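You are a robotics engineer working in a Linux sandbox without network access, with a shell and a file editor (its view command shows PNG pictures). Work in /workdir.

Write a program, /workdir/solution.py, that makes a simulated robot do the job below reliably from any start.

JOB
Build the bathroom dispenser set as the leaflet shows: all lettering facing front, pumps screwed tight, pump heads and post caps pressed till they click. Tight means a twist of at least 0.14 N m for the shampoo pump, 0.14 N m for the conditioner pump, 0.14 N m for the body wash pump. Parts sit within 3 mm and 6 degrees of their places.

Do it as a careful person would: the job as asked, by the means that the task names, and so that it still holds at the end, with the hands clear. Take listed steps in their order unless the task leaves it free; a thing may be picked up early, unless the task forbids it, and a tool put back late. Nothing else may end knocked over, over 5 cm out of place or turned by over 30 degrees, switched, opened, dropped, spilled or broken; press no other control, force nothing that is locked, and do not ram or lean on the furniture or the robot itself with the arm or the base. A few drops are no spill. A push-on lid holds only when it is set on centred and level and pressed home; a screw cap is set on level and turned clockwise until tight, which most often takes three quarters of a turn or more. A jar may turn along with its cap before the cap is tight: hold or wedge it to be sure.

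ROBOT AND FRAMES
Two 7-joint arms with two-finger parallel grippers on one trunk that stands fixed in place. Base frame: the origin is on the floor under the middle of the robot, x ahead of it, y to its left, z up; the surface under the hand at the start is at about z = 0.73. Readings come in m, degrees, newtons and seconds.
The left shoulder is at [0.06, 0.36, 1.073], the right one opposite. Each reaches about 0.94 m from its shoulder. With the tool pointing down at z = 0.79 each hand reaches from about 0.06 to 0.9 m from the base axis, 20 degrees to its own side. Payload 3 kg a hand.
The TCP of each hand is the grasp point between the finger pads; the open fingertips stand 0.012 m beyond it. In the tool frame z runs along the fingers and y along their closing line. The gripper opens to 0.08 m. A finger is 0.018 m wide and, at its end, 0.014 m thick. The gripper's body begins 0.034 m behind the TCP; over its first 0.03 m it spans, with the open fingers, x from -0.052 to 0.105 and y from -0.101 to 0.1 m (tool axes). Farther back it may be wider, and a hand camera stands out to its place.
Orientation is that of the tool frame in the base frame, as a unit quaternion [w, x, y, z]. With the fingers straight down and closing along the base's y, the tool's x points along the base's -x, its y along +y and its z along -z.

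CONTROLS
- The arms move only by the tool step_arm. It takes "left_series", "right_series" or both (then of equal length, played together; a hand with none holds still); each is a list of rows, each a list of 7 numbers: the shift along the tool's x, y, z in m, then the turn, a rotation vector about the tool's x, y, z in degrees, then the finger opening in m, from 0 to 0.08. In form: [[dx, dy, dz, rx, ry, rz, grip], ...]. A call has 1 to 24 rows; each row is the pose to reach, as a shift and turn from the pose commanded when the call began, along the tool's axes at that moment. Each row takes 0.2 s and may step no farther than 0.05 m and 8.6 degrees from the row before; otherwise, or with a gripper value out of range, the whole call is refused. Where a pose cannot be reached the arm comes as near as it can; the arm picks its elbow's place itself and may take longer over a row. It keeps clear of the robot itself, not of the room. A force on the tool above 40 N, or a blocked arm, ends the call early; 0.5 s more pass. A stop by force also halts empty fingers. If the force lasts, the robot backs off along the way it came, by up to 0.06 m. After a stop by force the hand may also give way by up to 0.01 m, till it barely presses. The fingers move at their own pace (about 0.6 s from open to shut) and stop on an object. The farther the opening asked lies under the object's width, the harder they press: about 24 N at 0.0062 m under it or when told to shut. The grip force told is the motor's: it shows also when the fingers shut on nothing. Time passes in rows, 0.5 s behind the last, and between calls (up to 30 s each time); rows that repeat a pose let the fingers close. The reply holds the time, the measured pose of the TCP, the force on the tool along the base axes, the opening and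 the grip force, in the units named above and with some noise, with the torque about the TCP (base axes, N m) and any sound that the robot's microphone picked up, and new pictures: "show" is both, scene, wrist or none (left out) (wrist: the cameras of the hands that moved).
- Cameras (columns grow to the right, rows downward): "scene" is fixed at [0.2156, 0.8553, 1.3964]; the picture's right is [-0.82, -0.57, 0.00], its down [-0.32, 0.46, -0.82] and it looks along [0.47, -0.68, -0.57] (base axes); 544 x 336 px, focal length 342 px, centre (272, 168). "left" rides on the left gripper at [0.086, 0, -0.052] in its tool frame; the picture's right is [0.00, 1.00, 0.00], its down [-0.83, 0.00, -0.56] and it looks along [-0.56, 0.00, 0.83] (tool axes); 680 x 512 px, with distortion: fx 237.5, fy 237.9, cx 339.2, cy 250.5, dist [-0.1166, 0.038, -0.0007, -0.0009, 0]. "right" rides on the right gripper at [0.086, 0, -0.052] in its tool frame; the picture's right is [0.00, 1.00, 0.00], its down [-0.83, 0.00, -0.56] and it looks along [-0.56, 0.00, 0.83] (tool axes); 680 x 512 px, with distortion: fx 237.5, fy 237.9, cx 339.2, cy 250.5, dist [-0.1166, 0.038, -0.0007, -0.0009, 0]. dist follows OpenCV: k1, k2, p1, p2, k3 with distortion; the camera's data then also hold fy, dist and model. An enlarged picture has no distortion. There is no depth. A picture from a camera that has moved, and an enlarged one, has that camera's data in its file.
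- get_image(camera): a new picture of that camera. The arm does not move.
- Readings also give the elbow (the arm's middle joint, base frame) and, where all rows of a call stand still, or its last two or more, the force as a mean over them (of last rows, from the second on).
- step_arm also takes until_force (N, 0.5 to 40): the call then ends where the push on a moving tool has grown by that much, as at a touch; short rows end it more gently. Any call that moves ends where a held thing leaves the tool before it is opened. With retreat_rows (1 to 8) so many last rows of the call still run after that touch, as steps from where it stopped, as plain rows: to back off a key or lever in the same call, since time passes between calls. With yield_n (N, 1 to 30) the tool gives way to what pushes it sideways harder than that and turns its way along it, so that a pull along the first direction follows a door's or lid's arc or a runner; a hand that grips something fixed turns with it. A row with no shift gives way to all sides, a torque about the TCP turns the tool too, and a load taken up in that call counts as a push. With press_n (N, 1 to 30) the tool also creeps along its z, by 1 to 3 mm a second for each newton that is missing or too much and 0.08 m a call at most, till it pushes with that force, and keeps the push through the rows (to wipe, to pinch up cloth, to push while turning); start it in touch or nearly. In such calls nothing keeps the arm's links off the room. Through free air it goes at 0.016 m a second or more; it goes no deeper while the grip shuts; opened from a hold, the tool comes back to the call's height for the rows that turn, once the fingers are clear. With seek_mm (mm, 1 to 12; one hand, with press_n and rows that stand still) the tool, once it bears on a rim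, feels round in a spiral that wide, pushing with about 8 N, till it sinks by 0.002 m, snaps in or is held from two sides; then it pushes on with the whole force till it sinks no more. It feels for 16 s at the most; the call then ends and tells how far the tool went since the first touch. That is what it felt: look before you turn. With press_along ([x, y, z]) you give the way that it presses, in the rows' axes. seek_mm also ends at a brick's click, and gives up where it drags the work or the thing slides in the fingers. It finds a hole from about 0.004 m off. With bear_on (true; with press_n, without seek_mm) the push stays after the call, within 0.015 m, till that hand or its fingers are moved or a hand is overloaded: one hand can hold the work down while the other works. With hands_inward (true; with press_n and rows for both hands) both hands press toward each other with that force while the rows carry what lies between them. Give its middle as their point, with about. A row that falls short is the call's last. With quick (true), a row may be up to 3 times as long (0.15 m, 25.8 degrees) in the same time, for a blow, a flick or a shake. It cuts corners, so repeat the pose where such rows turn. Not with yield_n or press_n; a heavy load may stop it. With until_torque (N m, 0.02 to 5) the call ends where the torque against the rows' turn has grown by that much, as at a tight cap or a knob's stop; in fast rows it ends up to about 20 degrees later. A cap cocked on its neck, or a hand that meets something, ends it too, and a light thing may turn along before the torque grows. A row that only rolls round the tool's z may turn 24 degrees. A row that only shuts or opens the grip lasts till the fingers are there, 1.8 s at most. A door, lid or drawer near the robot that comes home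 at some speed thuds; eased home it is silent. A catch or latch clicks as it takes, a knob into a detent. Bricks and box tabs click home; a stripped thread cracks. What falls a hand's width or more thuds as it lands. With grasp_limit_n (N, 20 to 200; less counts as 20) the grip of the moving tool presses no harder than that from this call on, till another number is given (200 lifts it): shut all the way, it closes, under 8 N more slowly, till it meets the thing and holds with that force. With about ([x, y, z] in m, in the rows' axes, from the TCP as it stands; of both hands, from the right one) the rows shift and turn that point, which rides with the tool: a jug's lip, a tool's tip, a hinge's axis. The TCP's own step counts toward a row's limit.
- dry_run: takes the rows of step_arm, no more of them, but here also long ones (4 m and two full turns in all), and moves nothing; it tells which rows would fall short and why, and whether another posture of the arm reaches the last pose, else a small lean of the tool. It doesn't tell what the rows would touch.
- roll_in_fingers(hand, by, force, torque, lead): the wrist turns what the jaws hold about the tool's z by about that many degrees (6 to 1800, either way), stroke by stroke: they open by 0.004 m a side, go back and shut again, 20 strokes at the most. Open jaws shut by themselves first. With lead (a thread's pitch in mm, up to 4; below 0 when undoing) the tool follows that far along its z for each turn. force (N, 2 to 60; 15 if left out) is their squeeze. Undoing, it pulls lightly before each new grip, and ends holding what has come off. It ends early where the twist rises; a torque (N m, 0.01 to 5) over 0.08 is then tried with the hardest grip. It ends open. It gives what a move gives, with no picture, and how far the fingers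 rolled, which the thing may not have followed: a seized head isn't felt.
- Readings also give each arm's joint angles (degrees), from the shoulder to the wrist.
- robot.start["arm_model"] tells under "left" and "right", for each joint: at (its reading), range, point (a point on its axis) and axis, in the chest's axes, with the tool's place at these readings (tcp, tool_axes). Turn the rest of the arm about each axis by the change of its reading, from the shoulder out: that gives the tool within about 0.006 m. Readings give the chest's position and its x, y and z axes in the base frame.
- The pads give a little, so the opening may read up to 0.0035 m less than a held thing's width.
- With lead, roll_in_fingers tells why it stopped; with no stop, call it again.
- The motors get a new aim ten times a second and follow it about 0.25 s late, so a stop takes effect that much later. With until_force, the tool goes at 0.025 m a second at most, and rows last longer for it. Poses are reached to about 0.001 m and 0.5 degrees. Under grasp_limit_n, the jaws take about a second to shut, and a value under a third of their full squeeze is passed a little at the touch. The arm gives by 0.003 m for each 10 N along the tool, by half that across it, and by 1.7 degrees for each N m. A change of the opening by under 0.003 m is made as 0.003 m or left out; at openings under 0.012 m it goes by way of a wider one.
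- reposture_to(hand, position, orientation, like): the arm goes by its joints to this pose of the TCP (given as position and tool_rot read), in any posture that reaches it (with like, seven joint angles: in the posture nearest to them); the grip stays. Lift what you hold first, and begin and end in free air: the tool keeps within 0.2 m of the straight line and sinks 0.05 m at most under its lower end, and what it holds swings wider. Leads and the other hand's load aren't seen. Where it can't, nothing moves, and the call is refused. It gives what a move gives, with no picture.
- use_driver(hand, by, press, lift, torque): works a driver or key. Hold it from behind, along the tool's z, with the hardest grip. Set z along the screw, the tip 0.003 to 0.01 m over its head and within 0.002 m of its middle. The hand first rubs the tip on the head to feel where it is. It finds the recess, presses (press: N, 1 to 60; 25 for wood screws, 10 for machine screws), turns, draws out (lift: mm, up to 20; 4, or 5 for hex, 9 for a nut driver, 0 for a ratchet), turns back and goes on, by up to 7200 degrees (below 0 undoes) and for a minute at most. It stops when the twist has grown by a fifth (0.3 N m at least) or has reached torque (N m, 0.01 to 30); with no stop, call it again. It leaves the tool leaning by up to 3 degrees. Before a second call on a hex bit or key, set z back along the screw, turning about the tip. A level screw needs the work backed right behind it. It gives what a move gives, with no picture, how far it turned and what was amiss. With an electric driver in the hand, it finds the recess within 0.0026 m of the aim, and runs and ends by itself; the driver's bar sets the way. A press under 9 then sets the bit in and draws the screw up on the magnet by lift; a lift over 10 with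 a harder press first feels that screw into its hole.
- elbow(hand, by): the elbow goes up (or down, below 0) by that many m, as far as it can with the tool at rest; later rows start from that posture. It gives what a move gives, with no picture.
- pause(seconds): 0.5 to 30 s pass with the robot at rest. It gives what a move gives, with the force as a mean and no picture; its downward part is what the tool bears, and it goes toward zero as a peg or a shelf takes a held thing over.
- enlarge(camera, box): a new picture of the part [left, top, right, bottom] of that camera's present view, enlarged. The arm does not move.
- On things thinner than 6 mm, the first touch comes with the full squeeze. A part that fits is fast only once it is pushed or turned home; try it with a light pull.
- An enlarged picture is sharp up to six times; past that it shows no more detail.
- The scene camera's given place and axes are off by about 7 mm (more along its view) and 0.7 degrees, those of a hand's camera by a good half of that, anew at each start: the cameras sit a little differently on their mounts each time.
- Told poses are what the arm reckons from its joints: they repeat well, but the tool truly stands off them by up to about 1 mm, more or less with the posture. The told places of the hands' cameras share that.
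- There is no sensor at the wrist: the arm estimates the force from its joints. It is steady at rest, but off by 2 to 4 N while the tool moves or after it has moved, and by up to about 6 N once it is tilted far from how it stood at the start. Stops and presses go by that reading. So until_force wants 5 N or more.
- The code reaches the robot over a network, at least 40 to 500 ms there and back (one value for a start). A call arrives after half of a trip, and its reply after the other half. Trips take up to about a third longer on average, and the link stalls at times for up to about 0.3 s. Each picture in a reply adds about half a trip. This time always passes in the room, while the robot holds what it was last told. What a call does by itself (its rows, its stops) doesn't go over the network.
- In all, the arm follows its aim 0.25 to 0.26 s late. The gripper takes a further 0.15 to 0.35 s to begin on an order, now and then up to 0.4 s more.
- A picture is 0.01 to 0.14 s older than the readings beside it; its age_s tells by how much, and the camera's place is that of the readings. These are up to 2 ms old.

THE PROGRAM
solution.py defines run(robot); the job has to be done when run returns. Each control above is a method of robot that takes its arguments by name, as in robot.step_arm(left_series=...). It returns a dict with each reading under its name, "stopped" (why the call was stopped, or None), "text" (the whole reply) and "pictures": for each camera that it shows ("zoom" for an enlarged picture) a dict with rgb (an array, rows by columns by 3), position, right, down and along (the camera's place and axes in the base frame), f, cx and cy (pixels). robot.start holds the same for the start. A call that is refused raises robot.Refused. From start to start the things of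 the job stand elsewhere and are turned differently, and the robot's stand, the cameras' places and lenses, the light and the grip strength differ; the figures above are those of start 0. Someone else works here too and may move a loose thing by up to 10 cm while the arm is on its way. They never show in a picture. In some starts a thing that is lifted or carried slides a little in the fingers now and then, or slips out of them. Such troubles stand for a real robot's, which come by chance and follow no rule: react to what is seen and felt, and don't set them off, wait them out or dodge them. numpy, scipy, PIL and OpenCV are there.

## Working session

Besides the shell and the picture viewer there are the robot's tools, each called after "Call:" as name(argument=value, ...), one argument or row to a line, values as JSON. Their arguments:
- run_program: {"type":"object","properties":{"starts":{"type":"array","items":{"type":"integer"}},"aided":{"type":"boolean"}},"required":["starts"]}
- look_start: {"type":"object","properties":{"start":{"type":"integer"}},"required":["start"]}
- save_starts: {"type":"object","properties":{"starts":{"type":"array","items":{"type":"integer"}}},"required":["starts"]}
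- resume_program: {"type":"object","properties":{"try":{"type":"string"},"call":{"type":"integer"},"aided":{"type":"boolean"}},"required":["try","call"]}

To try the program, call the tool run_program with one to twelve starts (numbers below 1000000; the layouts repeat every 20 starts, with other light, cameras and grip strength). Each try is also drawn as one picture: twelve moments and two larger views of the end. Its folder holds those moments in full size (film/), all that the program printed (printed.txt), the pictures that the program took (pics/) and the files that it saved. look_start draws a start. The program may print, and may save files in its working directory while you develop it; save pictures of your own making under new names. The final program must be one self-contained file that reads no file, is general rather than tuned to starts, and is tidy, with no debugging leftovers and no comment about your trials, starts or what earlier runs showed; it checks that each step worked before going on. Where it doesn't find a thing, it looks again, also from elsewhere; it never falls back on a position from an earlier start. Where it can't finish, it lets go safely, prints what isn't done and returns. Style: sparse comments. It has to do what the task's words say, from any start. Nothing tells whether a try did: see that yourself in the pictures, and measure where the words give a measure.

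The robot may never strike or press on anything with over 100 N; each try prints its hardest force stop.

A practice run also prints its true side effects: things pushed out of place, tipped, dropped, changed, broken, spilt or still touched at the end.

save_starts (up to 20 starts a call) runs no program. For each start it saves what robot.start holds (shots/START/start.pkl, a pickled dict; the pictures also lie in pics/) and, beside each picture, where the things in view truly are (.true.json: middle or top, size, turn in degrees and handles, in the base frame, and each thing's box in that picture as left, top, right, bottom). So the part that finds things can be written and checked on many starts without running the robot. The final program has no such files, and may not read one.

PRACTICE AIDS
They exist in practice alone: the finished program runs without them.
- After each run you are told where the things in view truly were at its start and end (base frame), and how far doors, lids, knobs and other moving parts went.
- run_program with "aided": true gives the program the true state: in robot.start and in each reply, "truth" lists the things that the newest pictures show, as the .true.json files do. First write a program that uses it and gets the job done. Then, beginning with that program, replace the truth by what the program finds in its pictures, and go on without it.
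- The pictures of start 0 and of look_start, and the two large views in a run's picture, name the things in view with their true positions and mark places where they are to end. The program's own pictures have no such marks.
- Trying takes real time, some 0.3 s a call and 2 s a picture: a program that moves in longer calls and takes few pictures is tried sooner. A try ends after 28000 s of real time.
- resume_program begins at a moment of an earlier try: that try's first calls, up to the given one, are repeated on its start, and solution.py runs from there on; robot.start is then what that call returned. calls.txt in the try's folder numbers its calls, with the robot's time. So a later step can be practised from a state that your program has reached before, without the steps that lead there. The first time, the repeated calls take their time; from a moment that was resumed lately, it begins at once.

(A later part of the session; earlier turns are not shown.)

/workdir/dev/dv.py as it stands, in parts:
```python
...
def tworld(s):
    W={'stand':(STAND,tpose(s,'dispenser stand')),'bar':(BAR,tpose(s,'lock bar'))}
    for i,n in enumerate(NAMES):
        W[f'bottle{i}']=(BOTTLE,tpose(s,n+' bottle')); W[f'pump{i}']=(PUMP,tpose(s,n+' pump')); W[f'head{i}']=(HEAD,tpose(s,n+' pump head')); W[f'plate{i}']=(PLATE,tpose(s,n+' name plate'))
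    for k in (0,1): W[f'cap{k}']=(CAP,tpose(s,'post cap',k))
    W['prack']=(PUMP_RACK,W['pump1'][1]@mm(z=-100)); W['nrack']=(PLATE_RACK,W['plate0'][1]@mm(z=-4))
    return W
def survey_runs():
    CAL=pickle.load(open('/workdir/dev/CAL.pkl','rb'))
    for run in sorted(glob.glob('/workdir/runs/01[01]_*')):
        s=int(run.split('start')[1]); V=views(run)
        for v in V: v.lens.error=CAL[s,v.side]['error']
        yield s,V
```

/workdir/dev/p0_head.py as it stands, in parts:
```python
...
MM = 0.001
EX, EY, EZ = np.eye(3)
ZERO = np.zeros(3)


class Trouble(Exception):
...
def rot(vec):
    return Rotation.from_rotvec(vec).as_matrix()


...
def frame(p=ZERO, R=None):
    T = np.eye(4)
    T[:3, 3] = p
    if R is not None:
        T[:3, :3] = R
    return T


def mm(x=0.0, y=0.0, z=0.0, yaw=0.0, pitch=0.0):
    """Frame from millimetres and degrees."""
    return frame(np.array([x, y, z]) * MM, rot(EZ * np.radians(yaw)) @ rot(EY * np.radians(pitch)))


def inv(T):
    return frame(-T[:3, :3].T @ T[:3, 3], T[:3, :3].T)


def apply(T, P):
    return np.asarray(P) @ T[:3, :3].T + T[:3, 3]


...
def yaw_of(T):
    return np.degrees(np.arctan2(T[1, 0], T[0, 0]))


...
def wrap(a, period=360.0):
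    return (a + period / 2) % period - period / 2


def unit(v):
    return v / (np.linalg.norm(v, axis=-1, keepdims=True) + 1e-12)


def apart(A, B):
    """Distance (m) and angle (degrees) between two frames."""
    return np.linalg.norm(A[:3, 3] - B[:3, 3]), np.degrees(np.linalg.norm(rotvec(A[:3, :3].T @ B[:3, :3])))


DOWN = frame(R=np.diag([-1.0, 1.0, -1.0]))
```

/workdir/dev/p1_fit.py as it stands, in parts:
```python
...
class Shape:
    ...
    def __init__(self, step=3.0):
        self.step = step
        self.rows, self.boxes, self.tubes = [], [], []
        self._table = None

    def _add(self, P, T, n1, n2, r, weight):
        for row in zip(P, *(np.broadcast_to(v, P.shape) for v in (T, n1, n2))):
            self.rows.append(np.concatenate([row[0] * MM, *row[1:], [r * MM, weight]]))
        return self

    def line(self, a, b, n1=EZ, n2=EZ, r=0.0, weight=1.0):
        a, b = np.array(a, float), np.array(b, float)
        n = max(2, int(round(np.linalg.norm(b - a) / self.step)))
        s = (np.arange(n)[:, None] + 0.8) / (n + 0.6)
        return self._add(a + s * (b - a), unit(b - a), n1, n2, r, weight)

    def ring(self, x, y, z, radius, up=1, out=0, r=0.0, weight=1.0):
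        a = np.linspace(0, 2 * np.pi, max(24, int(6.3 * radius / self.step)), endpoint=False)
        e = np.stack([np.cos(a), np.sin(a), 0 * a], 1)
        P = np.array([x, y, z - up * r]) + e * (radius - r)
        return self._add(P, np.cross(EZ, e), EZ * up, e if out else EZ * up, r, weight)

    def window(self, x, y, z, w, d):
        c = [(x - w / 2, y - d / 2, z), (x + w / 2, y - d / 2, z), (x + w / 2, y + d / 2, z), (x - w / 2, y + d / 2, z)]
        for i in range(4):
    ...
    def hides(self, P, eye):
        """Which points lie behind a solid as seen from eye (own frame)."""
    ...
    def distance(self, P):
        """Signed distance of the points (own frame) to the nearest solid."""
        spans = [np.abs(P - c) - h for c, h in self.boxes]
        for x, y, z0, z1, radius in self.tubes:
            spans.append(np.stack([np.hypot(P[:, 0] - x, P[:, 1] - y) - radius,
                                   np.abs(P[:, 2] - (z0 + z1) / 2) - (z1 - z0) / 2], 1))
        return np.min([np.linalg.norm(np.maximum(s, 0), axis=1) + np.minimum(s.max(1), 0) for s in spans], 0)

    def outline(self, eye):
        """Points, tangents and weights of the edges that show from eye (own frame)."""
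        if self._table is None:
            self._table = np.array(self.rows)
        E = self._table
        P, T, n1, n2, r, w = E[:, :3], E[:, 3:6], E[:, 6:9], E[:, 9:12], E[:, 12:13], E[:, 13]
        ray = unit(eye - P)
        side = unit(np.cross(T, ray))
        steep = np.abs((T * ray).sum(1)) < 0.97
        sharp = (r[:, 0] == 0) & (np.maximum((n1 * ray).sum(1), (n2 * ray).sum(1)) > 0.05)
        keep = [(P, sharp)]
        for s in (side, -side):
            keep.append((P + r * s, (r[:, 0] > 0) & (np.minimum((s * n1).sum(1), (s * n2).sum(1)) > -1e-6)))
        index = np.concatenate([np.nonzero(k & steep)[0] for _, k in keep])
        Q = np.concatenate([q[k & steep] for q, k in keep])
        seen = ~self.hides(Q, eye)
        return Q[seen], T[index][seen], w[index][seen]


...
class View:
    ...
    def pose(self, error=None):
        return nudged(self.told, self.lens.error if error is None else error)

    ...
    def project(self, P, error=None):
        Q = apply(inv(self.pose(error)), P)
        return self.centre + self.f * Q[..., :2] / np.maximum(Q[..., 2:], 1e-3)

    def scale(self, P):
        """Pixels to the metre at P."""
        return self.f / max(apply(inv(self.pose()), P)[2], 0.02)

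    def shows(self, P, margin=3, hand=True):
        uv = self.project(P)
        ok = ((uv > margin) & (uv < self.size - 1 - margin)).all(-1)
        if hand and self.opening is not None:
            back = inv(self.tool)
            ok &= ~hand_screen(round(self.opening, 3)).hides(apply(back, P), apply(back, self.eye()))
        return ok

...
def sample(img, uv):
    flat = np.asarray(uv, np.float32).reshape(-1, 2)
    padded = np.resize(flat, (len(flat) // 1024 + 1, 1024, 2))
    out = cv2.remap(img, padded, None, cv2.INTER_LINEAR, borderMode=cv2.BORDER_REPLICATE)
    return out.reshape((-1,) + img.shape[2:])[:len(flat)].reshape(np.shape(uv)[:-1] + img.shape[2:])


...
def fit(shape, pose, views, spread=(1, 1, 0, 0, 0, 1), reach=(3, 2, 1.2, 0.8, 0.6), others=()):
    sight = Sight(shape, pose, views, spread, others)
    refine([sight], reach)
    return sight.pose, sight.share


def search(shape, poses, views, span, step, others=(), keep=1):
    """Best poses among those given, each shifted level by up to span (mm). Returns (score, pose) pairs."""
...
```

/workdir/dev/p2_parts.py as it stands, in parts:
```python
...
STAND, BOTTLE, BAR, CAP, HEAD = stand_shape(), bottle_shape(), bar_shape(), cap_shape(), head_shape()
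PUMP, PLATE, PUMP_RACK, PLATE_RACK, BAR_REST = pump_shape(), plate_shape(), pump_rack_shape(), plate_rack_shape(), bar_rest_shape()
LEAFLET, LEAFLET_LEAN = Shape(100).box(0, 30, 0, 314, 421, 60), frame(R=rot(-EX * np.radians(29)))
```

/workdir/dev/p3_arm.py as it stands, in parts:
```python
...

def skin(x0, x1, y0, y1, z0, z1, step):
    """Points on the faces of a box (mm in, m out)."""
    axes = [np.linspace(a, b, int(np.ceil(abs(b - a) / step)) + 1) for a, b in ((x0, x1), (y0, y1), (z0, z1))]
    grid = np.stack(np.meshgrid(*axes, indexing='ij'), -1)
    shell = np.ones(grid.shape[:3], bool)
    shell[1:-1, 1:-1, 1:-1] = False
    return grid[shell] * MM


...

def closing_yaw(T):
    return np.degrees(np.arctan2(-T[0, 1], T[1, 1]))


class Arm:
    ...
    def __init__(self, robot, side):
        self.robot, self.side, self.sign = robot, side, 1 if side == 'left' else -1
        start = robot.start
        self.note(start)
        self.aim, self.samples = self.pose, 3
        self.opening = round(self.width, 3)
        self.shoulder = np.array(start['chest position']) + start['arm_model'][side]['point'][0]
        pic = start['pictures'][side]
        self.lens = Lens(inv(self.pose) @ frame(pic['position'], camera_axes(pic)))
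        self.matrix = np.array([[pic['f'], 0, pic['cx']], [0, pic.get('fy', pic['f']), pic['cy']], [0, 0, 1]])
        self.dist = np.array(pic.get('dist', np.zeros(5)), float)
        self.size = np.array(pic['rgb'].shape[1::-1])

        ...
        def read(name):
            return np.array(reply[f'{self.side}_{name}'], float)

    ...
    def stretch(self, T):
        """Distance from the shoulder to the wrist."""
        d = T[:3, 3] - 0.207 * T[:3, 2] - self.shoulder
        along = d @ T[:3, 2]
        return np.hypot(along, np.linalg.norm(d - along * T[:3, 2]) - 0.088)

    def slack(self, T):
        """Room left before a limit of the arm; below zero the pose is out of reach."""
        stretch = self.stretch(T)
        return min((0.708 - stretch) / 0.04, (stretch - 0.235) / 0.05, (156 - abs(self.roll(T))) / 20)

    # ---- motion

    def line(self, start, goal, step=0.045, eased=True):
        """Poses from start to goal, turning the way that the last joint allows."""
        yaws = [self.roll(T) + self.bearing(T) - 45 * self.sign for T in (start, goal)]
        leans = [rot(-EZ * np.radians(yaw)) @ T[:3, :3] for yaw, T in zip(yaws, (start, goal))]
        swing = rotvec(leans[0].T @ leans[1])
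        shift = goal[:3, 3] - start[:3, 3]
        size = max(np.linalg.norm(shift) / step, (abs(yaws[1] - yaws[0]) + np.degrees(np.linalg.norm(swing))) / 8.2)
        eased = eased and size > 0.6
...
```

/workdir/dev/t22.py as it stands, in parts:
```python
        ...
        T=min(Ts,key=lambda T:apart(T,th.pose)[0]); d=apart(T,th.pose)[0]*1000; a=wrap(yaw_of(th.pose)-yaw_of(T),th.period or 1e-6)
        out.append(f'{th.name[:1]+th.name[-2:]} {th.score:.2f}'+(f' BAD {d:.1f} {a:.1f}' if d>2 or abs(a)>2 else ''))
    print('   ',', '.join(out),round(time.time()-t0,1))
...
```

View /workdir/pics/a.png

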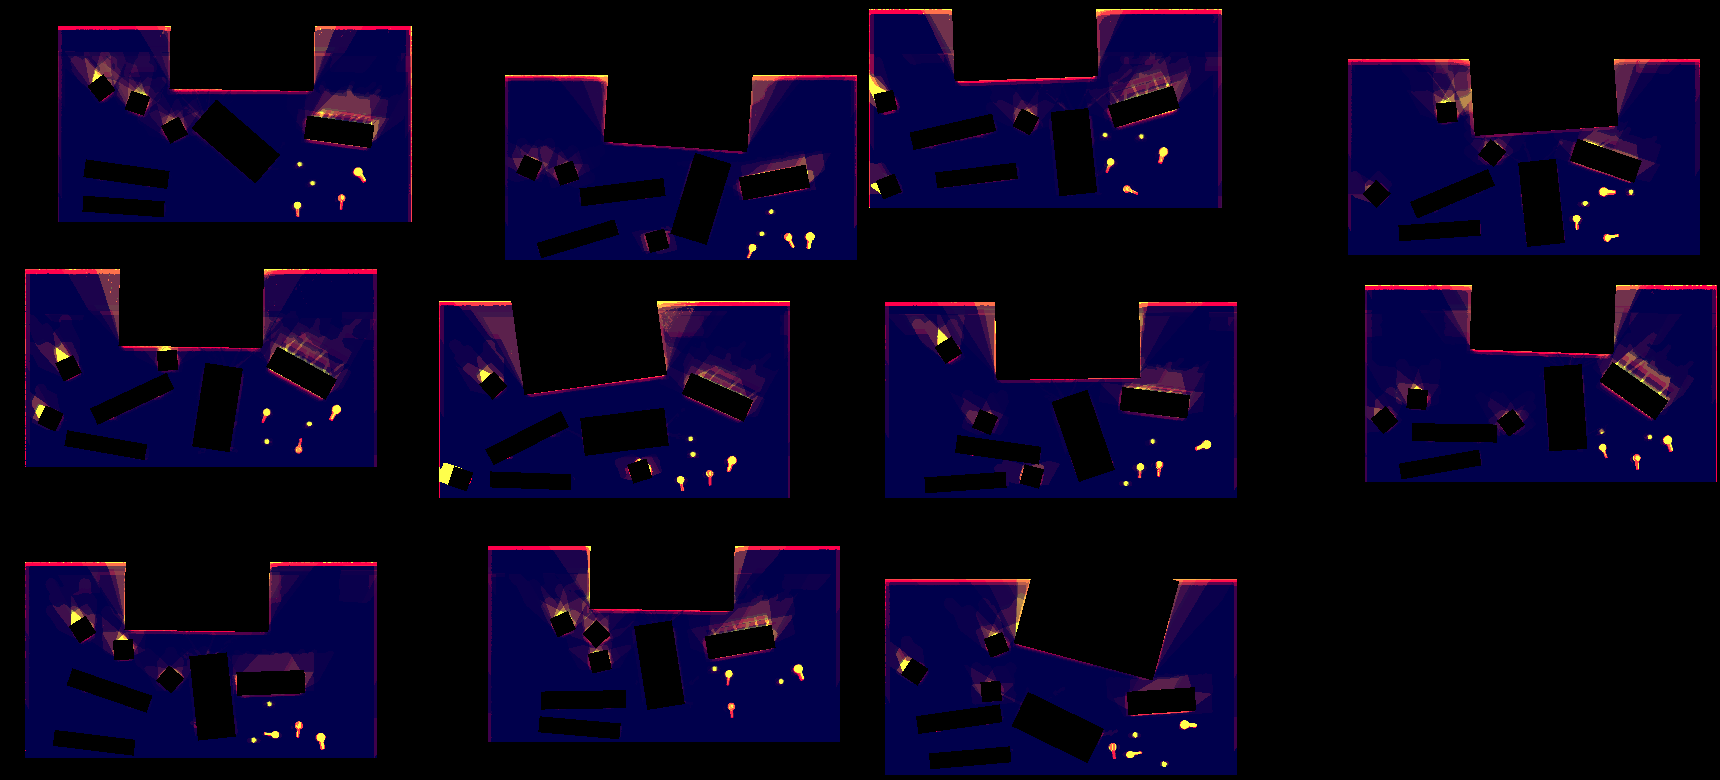

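```bash
cd /workdir/dev; mkdir -p old; cp p*.py old/
python3 - <<'EOF'
import re
s=open('p1_fit.py').read()
s=s.replace('''        self.rows, self.boxes, self.tubes = [], [], []
        self._table = None
''','''        self.rows, self.boxes, self.tubes = [], [], []

    @functools.cached_property
    def table(self):
        return np.array(self.rows)

    @functools.cached_property
    def hulls(self):
        """The corners of each solid."""
        turn = np.linspace(0, 2 * np.pi, 12, endpoint=False)
        rims = [[(x + r * np.cos(a), y + r * np.sin(a), z) for a in turn for z in (z0, z1)]
                for x, y, z0, z1, r in self.tubes]
        return [c + h * CUBE for c, h in self.boxes] + [np.array(rim) for rim in rims]

    @functools.cached_property
    def bounds(self):
        P = np.concatenate(self.hulls)
        return (P.max(0) + P.min(0)) / 2, (P.max(0) - P.min(0)) / 2

    def corners(self, margin=0.0):
        return self.bounds[0] + (self.bounds[1] + margin) * CUBE
''')
s=s.replace('''        if self._table is None:
            self._table = np.array(self.rows)
        E = self._table
''','''        E = self.table
''')
s=s.replace('''    def outline(self, eye):''','''    def gap(self, balls, T, most):
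        """Least distance to the balls (rows of x, y, z, radius), which T puts into the own frame."""
        P = apply(T, balls[:, :3])
        near = (np.abs(P - self.bounds[0]) - self.bounds[1]).max(1) - balls[:, 3] < most
        return min(most, (self.distance(P[near]) - balls[near, 3]).min()) if near.any() else most

    def outline(self, eye):''')
open('p1_fit.py','w').write(s)
s=open('p0_head.py').read()
s=s.replace("ZERO = np.zeros(3)\n","ZERO = np.zeros(3)\nCUBE = np.array(list(itertools.product((-1, 1), repeat=3)))\n")
open('p0_head.py','w').write(s)

s=open('p3_arm.py').read()
a=s.index('def skin('); b=s.index('def closing_yaw')
s=s[:a]+'''def skin(x0, x1, y0, y1, z0, z1, step, radius=0.0):
    """Balls on the faces of a box (mm in, m out)."""
    axes = [np.linspace(a, b, int(np.ceil(abs(b - a) / step)) + 1) for a, b in ((x0, x1), (y0, y1), (z0, z1))]
    grid = np.stack(np.meshgrid(*axes, radius, indexing='ij'), -1)[:, :, :, 0]
    shell = np.ones(grid.shape[:3], bool)
    shell[1:-1, 1:-1, 1:-1] = False
    return grid[shell] * MM


@functools.lru_cache(maxsize=None)
def hand_skin(opening):
    """Balls on the hand's surface, in the tool frame."""
    half = opening * 500
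    parts = [skin(-21, 21, -101, 101, -100, -35.5, 8, 3), skin(-28, 28, -100, 100, -140, -100, 14, 5),
             skin(-51, -28, -16, 16, -85, -47, 8, 3), skin(71, 104, -15, 15, -67, -35, 7, 3),
             skin(22, 70, -6, 6, -100, -55, 12, 3)]
    turn = np.linspace(0, 2 * np.pi, 24, endpoint=False)
    for z, radius in ((-100, 42), (-115, 42), (-130, 42), (-150, 44), (-180, 50), (-220, 55), (-270, 55)):
        parts.append(np.array([(radius * np.cos(a), radius * np.sin(a), z, 8) for a in turn]) * MM)
    for side in (-1, 1):
        for y0, y1, z0, z1 in ((0, 14.5, -6, 11.5), (8, 22, -18, -12), (14, 28, -34, -26)):
            parts.append(skin(-9, 9, side * (half + y0), side * (half + y1), z0, z1, 5))
    return np.concatenate(parts)


'''+s[b:]
s=s.replace('''        self.opening = round(self.width, 3)
''','''        self.opening, self.load, self.held = round(self.width, 3), None, None
        self.home = mm(480, self.sign * 450, 1090) @ DOWN
''')
s=s.replace('''    # ---- motion
''','''    def within_reach(self, T):
        """T, drawn toward the shoulder as far as needed."""
        inward = unit((self.shoulder - T[:3, 3]) * (1, 1, 0))
        for _ in range(30):
            if self.stretch(T) < 0.7:
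                break
            T = frame(0.01 * inward) @ T
        return T

    def balls(self):
        """The hand with its load."""
        hand = hand_skin(round(self.width, 3))
        if not self.load:
            return hand
        edges = self.load.shape.table[::2]
        return np.concatenate([hand, np.c_[apply(self.held, edges[:, :3]), edges[:, 12]]])

    # ---- motion
''')
s+='''
    def eye(self, T):
        return (T @ self.lens.mount)[:3, 3]

    def would_see(self, T, point):
        x, y, z = apply(inv(T @ self.lens.mount), point)
        return abs(x) < 0.9 * z and -0.8 * z < y < 0.2 * z
'''
open('p3_arm.py','w').write(s)
EOF
cat > p4_scene.py <<'EOF'


# ---------------------------------------------------------------- the things of the job

# Tints against the table's: log red/green, log blue/green, their tolerance, least and most log brightness.
TABLE, DARK, LIGHT = (0, 0, 0.05, -0.8, 0.5), (0.125, -0.07, 0.06, -4, -0.25), (0.135, -0.1, 0.075, -0.5, 2)
GOLD, WOOD = (0.33, -0.75, 0.22, -2, 2), (0.36, -0.45, 0.14, -1.5, 1)
BROWN, GREEN = (0.62, -0.45, 0.24, -4, -0.3), (-0.14, -0.38, 0.13, -2, 0.3)
SILVER = (0.1, -0.06, 0.08, -0.1, 2)


def grasps(z, yaws=(0,), pitches=(0,), x=0.0, y=0.0, cost=0.0):
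    """Tool poses in a part's frame, each with how much it is disliked."""
    return [(cost + abs(pitch) / 40, mm(x, y, z, yaw, pitch) @ DOWN) for pitch in pitches for yaw in yaws]


class Thing:
    """Lengths are in millimetres, angles in degrees; a symmetry of 0 means round."""
    patch = None    # length, width and heights of a level area of its colour
    outline = 360   # symmetry of its outline
    symmetry = 360  # symmetry that its place allows
    rest = 0.0      # its height over the table
    width = 0.0     # across the jaws
    draw = 10.0     # lift that takes it clear of where it is kept
    depth = 0.0     # how far it goes into its place
    face = None     # its lettering: half width, y, lowest and highest z

    def __init__(self, name, colour, goal=None, host=None):
        self.name, self.colour, self.goal, self.host = name, colour, goal, host
        self.pose, self.placed, self.read = None, False, self.face is None

    def solid(self):
        return self.shape, self.pose


class Stand(Thing):
    shape, patch, width, draw = STAND, (240, 100, 5), 57.6, 15.0
    grasps = grasps(32, (0, 180), (15, 22), y=16.3)


class Bottle(Thing):
    shape, patch, outline, width, depth, face = BOTTLE, (46, 46, 70, 17), 90, 48.0, 24.6, (10, -24, 46, 78)
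    grasps = grasps(92, (0, 180, 90, 270), (0, -15, 15, -30, 30))


class Bar(Thing):
    shape, patch, outline, symmetry, rest, width, depth = BAR, (240, 40, 17), 180, 180, 12.0, 40.0, 23.5
    grasps = grasps(11) + grasps(13, pitches=(-15, 15))


class Cap(Thing):
    shape, patch, outline, symmetry, width, depth = CAP, (16, 16, 5), 0, 0, 18.0, 11.5
    grasps = grasps(16) + grasps(17, pitches=(-15, 15), cost=0.3)


class Pump(Thing):
    shape, outline, symmetry, width, draw, depth = PUMP, 0, 0, 31.0, 100.0, 98.0
    grasps = grasps(15)


class Head(Thing):
    shape, patch, width, depth = HEAD, (22, 22, 17), 24.0, 12.0
    grasps = grasps(17, (0, 180)) + grasps(17, (-25, 25, 155, 205), cost=0.1) + grasps(18, (0, 180), (-15, 15), cost=0.3)


class Plate(Thing):
    shape, outline, width, draw, depth, face = PLATE, 180, 50.0, 25.0, 9.3, (18, -2, 12, 24)
    grasps = [(abs(pitch + 26) / 20, mm(0, 0, 22.5, 90, pitch) @ mm(z=12) @ DOWN) for pitch in (-26, -23, -30)]


class PumpRack(Thing):
    shape, patch, outline = PUMP_RACK, (190, 44, 5, 96), 180
    slots = [mm(58.3 * k, 0, 100) for k in (-1, 0, 1)]
    tops = np.array([(11 * np.cos(a), 11 * np.sin(a), 16) for a in np.arange(0, 6.2, 0.2)]) * MM


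class PlateRack(Thing):
    shape, patch, outline = PLATE_RACK, (230, 34, 5), 180
    slots = [mm(82 * k, 0, 4) for k in (-1, 0, 1)]
    tops = np.array([(x, 0, 27) for x in range(-20, 21, 2)]) * MM


def turns(period, step):
    return np.arange(0, period, step) if period else [0]


def twins(T, symmetry):
    """The poses that are the same as T to a thing of this symmetry."""
    return [T @ mm(yaw=a) for a in range(0, 360, symmetry or 20)]


# ---------------------------------------------------------------- finding them

def tint(rgb):
    log = np.log(rgb + 6.0)
    return np.stack([log[..., 0] - log[..., 1], log[..., 2] - log[..., 1], log.mean(-1)], -1)


def tints(view, P):
    return tint(sample(view.tone(), view.project(P))) - view.lens.table


def is_colour(t, colour):
    a, b, tolerance, low, high = colour
    return (np.hypot(t[..., 0] - a, t[..., 1] - b) < tolerance) & (t[..., 2] > low) & (t[..., 2] < high)


def table_tint(views, level):
    """The tint of the table, the bluest large surface ahead of the robot."""
    P = np.array([(x, y, level) for x in np.arange(0.45, 0.85, 0.01) for y in np.arange(-0.4, 0.4, 0.01)])
    t = np.concatenate([tint(sample(v.tone(), v.project(P[v.shows(P)]))) for v in views])
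    blue = t[:, 1] - t[:, 0]
    return np.median(t[np.abs(blue - np.percentile(blue, 85)) < 0.05], 0)


def face_points(face, T):
    half, y, low, high = face
    return apply(T, np.array([[(x, y, z) for x in np.arange(-half, half + 1)] for z in np.arange(low, high + 1)]) * MM)


def faces(eye, face, T, others):
    """How squarely the face shows from eye; 0 where it is hidden."""
    P = face_points(face, T)[::4, ::4].reshape(-1, 3)
    if any(shape.hides(apply(inv(O), P), apply(inv(O), eye)).any() for shape, O in others):
        return 0.0
    return max(0.0, unit(eye - P.mean(0)) @ -T[:3, 1])


def lettering(view, face, T):
    """Contrast of fine detail on the face."""
    tone = np.log(sample(view.tone(), view.project(face_points(face, T))).mean(-1) + 14)
    return (ndimage.gaussian_filter(tone, 0.8) - ndimage.gaussian_filter(tone, 2.5))[3:-3, 3:-3].std()


class Plan:
    """The table from above, cell by cell, as the survey pictures show it."""
    CELL, CORNER, SIZE = 3 * MM, np.array([0.22, -0.75]), (300, 510)

    def __init__(self, views, level):
        self.views, self.level, self._layers, self.known = views, level, {}, []
        self.cells = np.stack(np.meshgrid(*map(np.arange, self.SIZE), indexing='ij'), -1) * self.CELL + self.CORNER
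        self.unexplained = [np.ones(v.size[::-1], np.uint8) for v in views]
        self.open = np.ones(self.SIZE, bool)

    def inside(self, T, length, width):
        Q = (self.cells - T[:2, 3]) @ rot(EZ * np.radians(yaw_of(T)))[:2, :2]
        return (np.abs(Q) < np.array([length, width]) * MM / 2).all(-1)

    def explain(self, shape, T):
        """Leaves the pixels of a known thing out of later searches."""
        self.known.append((shape, T))
        for view, mask in zip(self.views, self.unexplained):
            for hull in shape.hulls:
                P = apply(T, hull + 2.5 * MM * np.sign(hull - hull.mean(0)))
                if apply(inv(view.pose()), P)[:, 2].min() > 0.02:
                    cv2.fillConvexPoly(mask, cv2.convexHull(np.int32(view.project(P).round())), 0)

    def share(self, height, colour, other=False):
        """For each cell, the share of the views that show the colour (or any other) at this height over it."""
        if height not in self._layers:
            P = np.c_[self.cells.reshape(-1, 2), np.full(np.prod(self.SIZE), self.level + height * MM)]
            seen = [(v, np.nonzero(v.shows(P, hand=False))[0]) for v in self.views]
            self._layers[height] = [(i, np.int32(v.project(P[i]).round()), tints(v, P[i])) for v, i in seen]
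        votes, count = np.zeros((2, np.prod(self.SIZE)), np.float32)
        for (i, uv, t), mask in zip(self._layers[height], self.unexplained):
            free = mask[uv[:, 1], uv[:, 0]]
            votes[i] += free * (is_colour(t, colour) != other)
            count[i] += free
        return (votes / np.maximum(count, 1.2)).reshape(self.SIZE)

    def peaks(self, image, template, radius, yaws, keep):
        """Where template(x, y) fits the image best: (score, x, y, yaw)."""
        ticks = np.arange(-int(radius * MM / self.CELL), int(radius * MM / self.CELL) + 1) * self.CELL / MM
        u, v = np.meshgrid(ticks, ticks, indexing='ij')
        scores = []
        for a in np.radians(yaws):
            kernel = np.float32(template(u * np.cos(a) + v * np.sin(a), v * np.cos(a) - u * np.sin(a)))
            scores.append(cv2.filter2D(np.float32(image), -1, kernel / kernel[kernel > 0].sum()))
        best, turn = np.max(scores, 0), np.argmax(scores, 0)
        found = []
        while len(found) < keep and best.max() > 0.25:
            i = np.unravel_index(best.argmax(), best.shape)
            found.append((best[i], *(self.cells[i] / MM), yaws[turn[i]]))
            best[np.linalg.norm(self.cells - self.cells[i], axis=-1) < 1.5 * radius * MM] = 0
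        return found

    def nearest(self, point, count=3):
        views = [v for v in self.views if v.shows(point[None], 25)[0]]
        return sorted(views, key=lambda v: np.linalg.norm(v.eye() - point))[:count]

    def find_table(self):
        """The middle of the table's top and its size."""
        blobs, _ = ndimage.label(ndimage.binary_opening(self.share(0, TABLE) > 0.2, iterations=3))
        top = self.cells[blobs == 1 + np.bincount(blobs.ravel())[1:].argmax()]
        middle, size, angle = cv2.minAreaRect((top / MM).astype(np.float32))
        return mm(*middle, self.level / MM, wrap(angle, 90)), np.array(size if abs(wrap(angle, 180)) < 45 else size[::-1])

    def find_leaflet(self):
        """The foot of the leaflet, by the piece of the table that it covers, or None."""
        def template(x, y):
            inner, outer = (abs(x) < 210) & (y > 0) & (y < 130), (abs(x) < 235) & (y > -25) & (y < 130)
            return inner - 1.5 * (outer & ~inner)

        covered = (self.share(0, TABLE) <= 0.2) & self.open
        for score, x, y, yaw in self.peaks(covered, template, 270, np.arange(-110, -69), 1):
            if score > 0.6:
                return mm(x, y, self.level / MM, yaw)
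        return None

    def find(self, thing):
        """The thing's pose by its colour and outline, or None."""
        length, width, *heights = thing.patch
        image = self.open * self.share(heights[0], thing.colour)
        for height in heights:
            image *= self.share(height, TABLE, other=True) ** 2
        long = length > width

        def template(x, y):
            return (np.maximum(abs(x / length), abs(y / width)) if long else np.hypot(x, y) / length) < 0.5

        best = (1.0, None)
        for score, x, y, yaw in self.peaks(image, template, 0.6 * length, turns(180 * long, 4), 7):
            yaws = [yaw + a + d for a in turns(thing.outline, 180) for d in range(-6, 7, 2)] if long else turns(thing.outline, 9)
            poses = [mm(x, y, self.level / MM + thing.rest, a) for a in yaws]
            views = self.nearest(poses[0][:3, 3])
            if views and score + 0.9 > best[0]:
                T = search(thing.shape, poses, views, 6 + length / 16, 2, self.known)[0][1]
                T, share = fit(thing.shape, T, views, reach=(3, 2, 1.5), others=self.known)
                best = max(best, (score + share, T), key=lambda pair: pair[0])
        thing.score = best[0]
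        return best[1]

    def find_in(self, rack):
        """Poses and tints of what stands in a rack's slots, fronts taken to face the robot."""
        T = min(twins(rack.pose, 180), key=lambda T: -T[0, 1])
        poses = [T @ slot for slot in rack.slots]
        return [(P, np.median(np.concatenate([tints(v, apply(P, rack.tops)) for v in self.nearest(P[:3, 3])]), 0))
                for P in poses]
EOF
cat > t27.py <<'EOF'
from dv import *
np.set_printoptions(precision=2,suppress=True,linewidth=200)
for s,V in survey_runs():
    t0=time.time()
    vs=[v for v in V if v.tag in('survey','far')]
    for side in('left','right'):
        q=[v for v in vs if v.side==side]; q[0].lens.table=table_tint(q,.73)
    plan=Plan(vs,.7302); W=tworld(s)
    tb,size=plan.find_table(); plan.open=plan.inside(tb,*(size-6))
    lf=plan.find_leaflet()
    plan.open&=~plan.inside(lf@mm(0,150),432,308); plan.explain(LEAFLET,lf@LEAFLET_LEAN)
    things=[PumpRack('prack',WOOD),Stand('stand',DARK),*[Bottle(f'bottle{i}',c) for i,c in enumerate((BROWN,GREEN,LIGHT))],
      PlateRack('nrack',WOOD),Bar('bar',LIGHT),*[Head(f'head{i}',c) for i,c in enumerate((GOLD,DARK,SILVER))],*[Cap(f'cap{i}',DARK) for i in(0,1)]]
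    out=[]; ex=[]
    for th in things:
        th.pose=plan.find(th)
        if th.pose is None: out.append(th.name+' NONE'); continue
        if th.name.endswith('rack'):
            for P,t in plan.find_in(th):
                k=min([k for k in W if k[:2] in('pu','pl')],key=lambda k:apart(W[k][1],P)[0]); ex.append(f'{k} {apart(W[k][1],P)[0]*1000:.1f} {t}'); plan.explain(W[k][0],P)
        plan.explain(*th.solid())
        Ts=[W[k][1] for k in W if k==th.name or k[:3]==th.name[:3] in('cap',)]
        T=min(Ts,key=lambda T:apart(T,th.pose)[0]); d=apart(T,th.pose)[0]*1000; a=wrap(yaw_of(th.pose)-yaw_of(T),th.outline or 1e-6)
        out.append(f'{th.name[:1]+th.name[-2:]} {th.score:.2f}'+(f' BAD {d:.1f} {a:.1f}' if d>2 or abs(a)>2 else ''))
    print(s,', '.join(out),round(time.time()-t0,1)); print('     ',*ex[3:])
    o=[]
    for i in range(3):
        oth=[W[k] for k in W if k!=f'bottle{i}']
        for k,T in enumerate(twins(W[f'bottle{i}'][1],90)):
            c=[(faces(v.eye(),Bottle.face,T,oth)*v.scale(T[:3,3])*v.shows(face_points(Bottle.face,T).reshape(-1,3)).all(),v) for v in V if v.tag!='fingers']
            q,v=max(c,key=lambda p:p[0])
            if q>200: o.append(f"{'L' if k==0 else ''}{q:.0f}:{lettering(v,Bottle.face,T)*1000:.0f}")
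    print('     ',*o)
EOF
python3 t27.py
```

```text
10 pck 1.76, snd 1.61, be0 1.71, be1 1.73, be2 1.71, nck 1.64, bar 1.71, hd0 1.39, hd1 1.71, hd2 1.45, cp0 1.47, cp1 1.43 13.0
      plate2 0.3 [ 0.16 -0.12  0.44] plate0 0.6 [ 0.5  -0.39 -0.47] plate1 0.5 [ 0.04 -0.28 -0.23]
      528:10 738:7 639:11 448:5 567:7 L491:85 369:2
16 pck 1.64, snd 1.62, be0 1.50, be1 1.64, be2 1.49, nck 1.49, bar 1.57, hd0 1.35 BAD 1.6 2.6, hd1 1.81, hd2 1.44 BAD 2.7 0.2, cp0 1.60, cp1 1.51 14.0
      plate2 0.7 [ 0.15 -0.12  0.59] plate0 1.0 [ 0.35 -0.19 -0.01] plate1 0.4 [ 0.04 -0.26  0.08]
      L206:34 398:8 490:9 L340:44 481:8 388:4 L611:106 204:3 832:5
0 pck 1.69, snd 1.68, be0 1.47, be1 1.79, be2 1.77, nck 1.64, bar 1.63, hd0 1.21, hd1 1.75, hd2 1.44, cp0 1.41, cp1 1.35 12.7
      plate2 1.1 [ 0.15 -0.12  0.47] plate0 0.5 [ 0.41 -0.23 -0.36] plate1 1.0 [ 0.03 -0.27 -0.15]
      L417:117 333:9 300:8 477:6 687:7 L450:58 275:3
1 pck 1.64, snd 1.72, be0 1.57, be1 1.72, be2 1.85, nck 1.64, bar 1.70, hd0 1.55 BAD 0.9 2.6, hd1 1.77 BAD 0.6 -2.1, hd2 1.44 BAD 1.6 -6.0, cp0 1.56, cp1 1.47 11.6
      plate2 0.4 [ 0.16 -0.13  0.57] plate0 0.8 [ 0.36 -0.21 -0.11] plate1 0.5 [ 0.01 -0.32 -0.11]
      L779:182 527:5 469:3 429:2 440:2 473:3
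14 pck 1.72, snd 1.45, be0 1.20 BAD 2.1 -4.2, be1 1.58, be2 1.83, nck 1.56, bar 1.70, hd0 1.49, hd1 1.66, hd2 1.36 BAD 0.6 2.1, cp0 1.44, cp1 1.43 12.8
      plate2 1.3 [ 0.16 -0.12  0.54] plate0 0.9 [ 0.51 -0.33 -0.45] plate1 0.5 [-0.02 -0.36 -0.18]
      L420:105 754:10 689:9 L530:88 263:6 469:4 283:7
15 pck 1.71, snd 1.66, be0 1.68, be1 1.19, be2 1.78, nck 1.65, bar 1.77, hd0 1.30, hd1 1.71, hd2 1.25 BAD 1.1 -2.3, cp0 1.46, cp1 1.46 13.9
      plate2 1.0 [ 0.17 -0.12  0.51] plate0 0.6 [ 0.38 -0.23 -0.17] plate1 0.6 [ 0.05 -0.25  0.  ]
      L238:42 223:5 490:7 291:7 L603:106 302:5 203:4 242:4
18 pck 1.71, snd 1.72, be0 1.65, be1 1.68, be2 1.71, nck 1.64, bar 1.49, hd0 1.35 BAD 2.1 2.0, hd1 1.74, hd2 1.36, cp0 1.54, cp1 1.52 11.8
      plate2 0.6 [ 0.14 -0.11  0.55] plate0 0.8 [ 0.34 -0.22 -0.1 ] plate1 1.1 [ 0.05 -0.25  0.05]
      255:7 475:4 L303:62 400:6 551:4 707:4 825:4 496:3
3 pck 1.66, snd 1.67, be0 1.59, be1 1.69, be2 1.81, nck 1.69, bar 1.74, hd0 1.36, hd1 1.76, hd2 1.50, cp0 1.54, cp1 1.50 9.8
      plate2 0.7 [ 0.18 -0.15  0.56] plate0 0.8 [ 0.55 -0.42 -0.66] plate1 0.9 [ 0.03 -0.37 -0.26]
      L393:109 452:10 279:4 L480:81 385:3 561:10 283:1 453:2 338:3
6 pck 1.63, snd 1.64, be0 1.66, be1 1.65, be2 1.78, nck 1.61, bar 1.72, hd0 1.00 BAD 2.3 -3.7, hd1 1.76, hd2 1.35, cp0 1.62, cp1 1.57 10.4
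      plate2 0.5 [ 0.15 -0.13  0.62] plate0 0.5 [ 0.39 -0.25 -0.11] plate1 0.7 [ 0.04 -0.26  0.08]
      232:9 464:11 L404:67 737:9 278:7 L398:90 484:4 642:6 393:4
8 pck 1.72, snd 1.74, be0 1.60, be1 1.76, be2 1.87, nck 1.65, bar 1.63, hd0 1.45 BAD 0.4 2.9, hd1 1.78, hd2 1.44, cp0 1.54, cp1 1.47 12.5
      plate2 0.8 [ 0.16 -0.13  0.49] plate0 1.0 [ 0.51 -0.38 -0.6 ] plate1 0.4 [ 0.   -0.36 -0.24]
      L712:176 557:11 486:5 384:9 470:6 L403:89 493:5 720:6
9 pck 1.66, snd 1.81, be0 1.59, be1 1.66, be2 1.83, nck 1.68, bar 1.55, hd0 1.46 BAD 2.1 2.2, hd1 1.80, hd2 1.53, cp0 1.73, cp1 1.59 8.9
      plate2 0.2 [ 0.15 -0.11  0.62] plate0 0.4 [ 0.36 -0.2  -0.13] plate1 0.6 [ 0.02 -0.24  0.04]
      L227:68 389:4 453:6 L785:131 377:3 328:3 241:2 527:2
```

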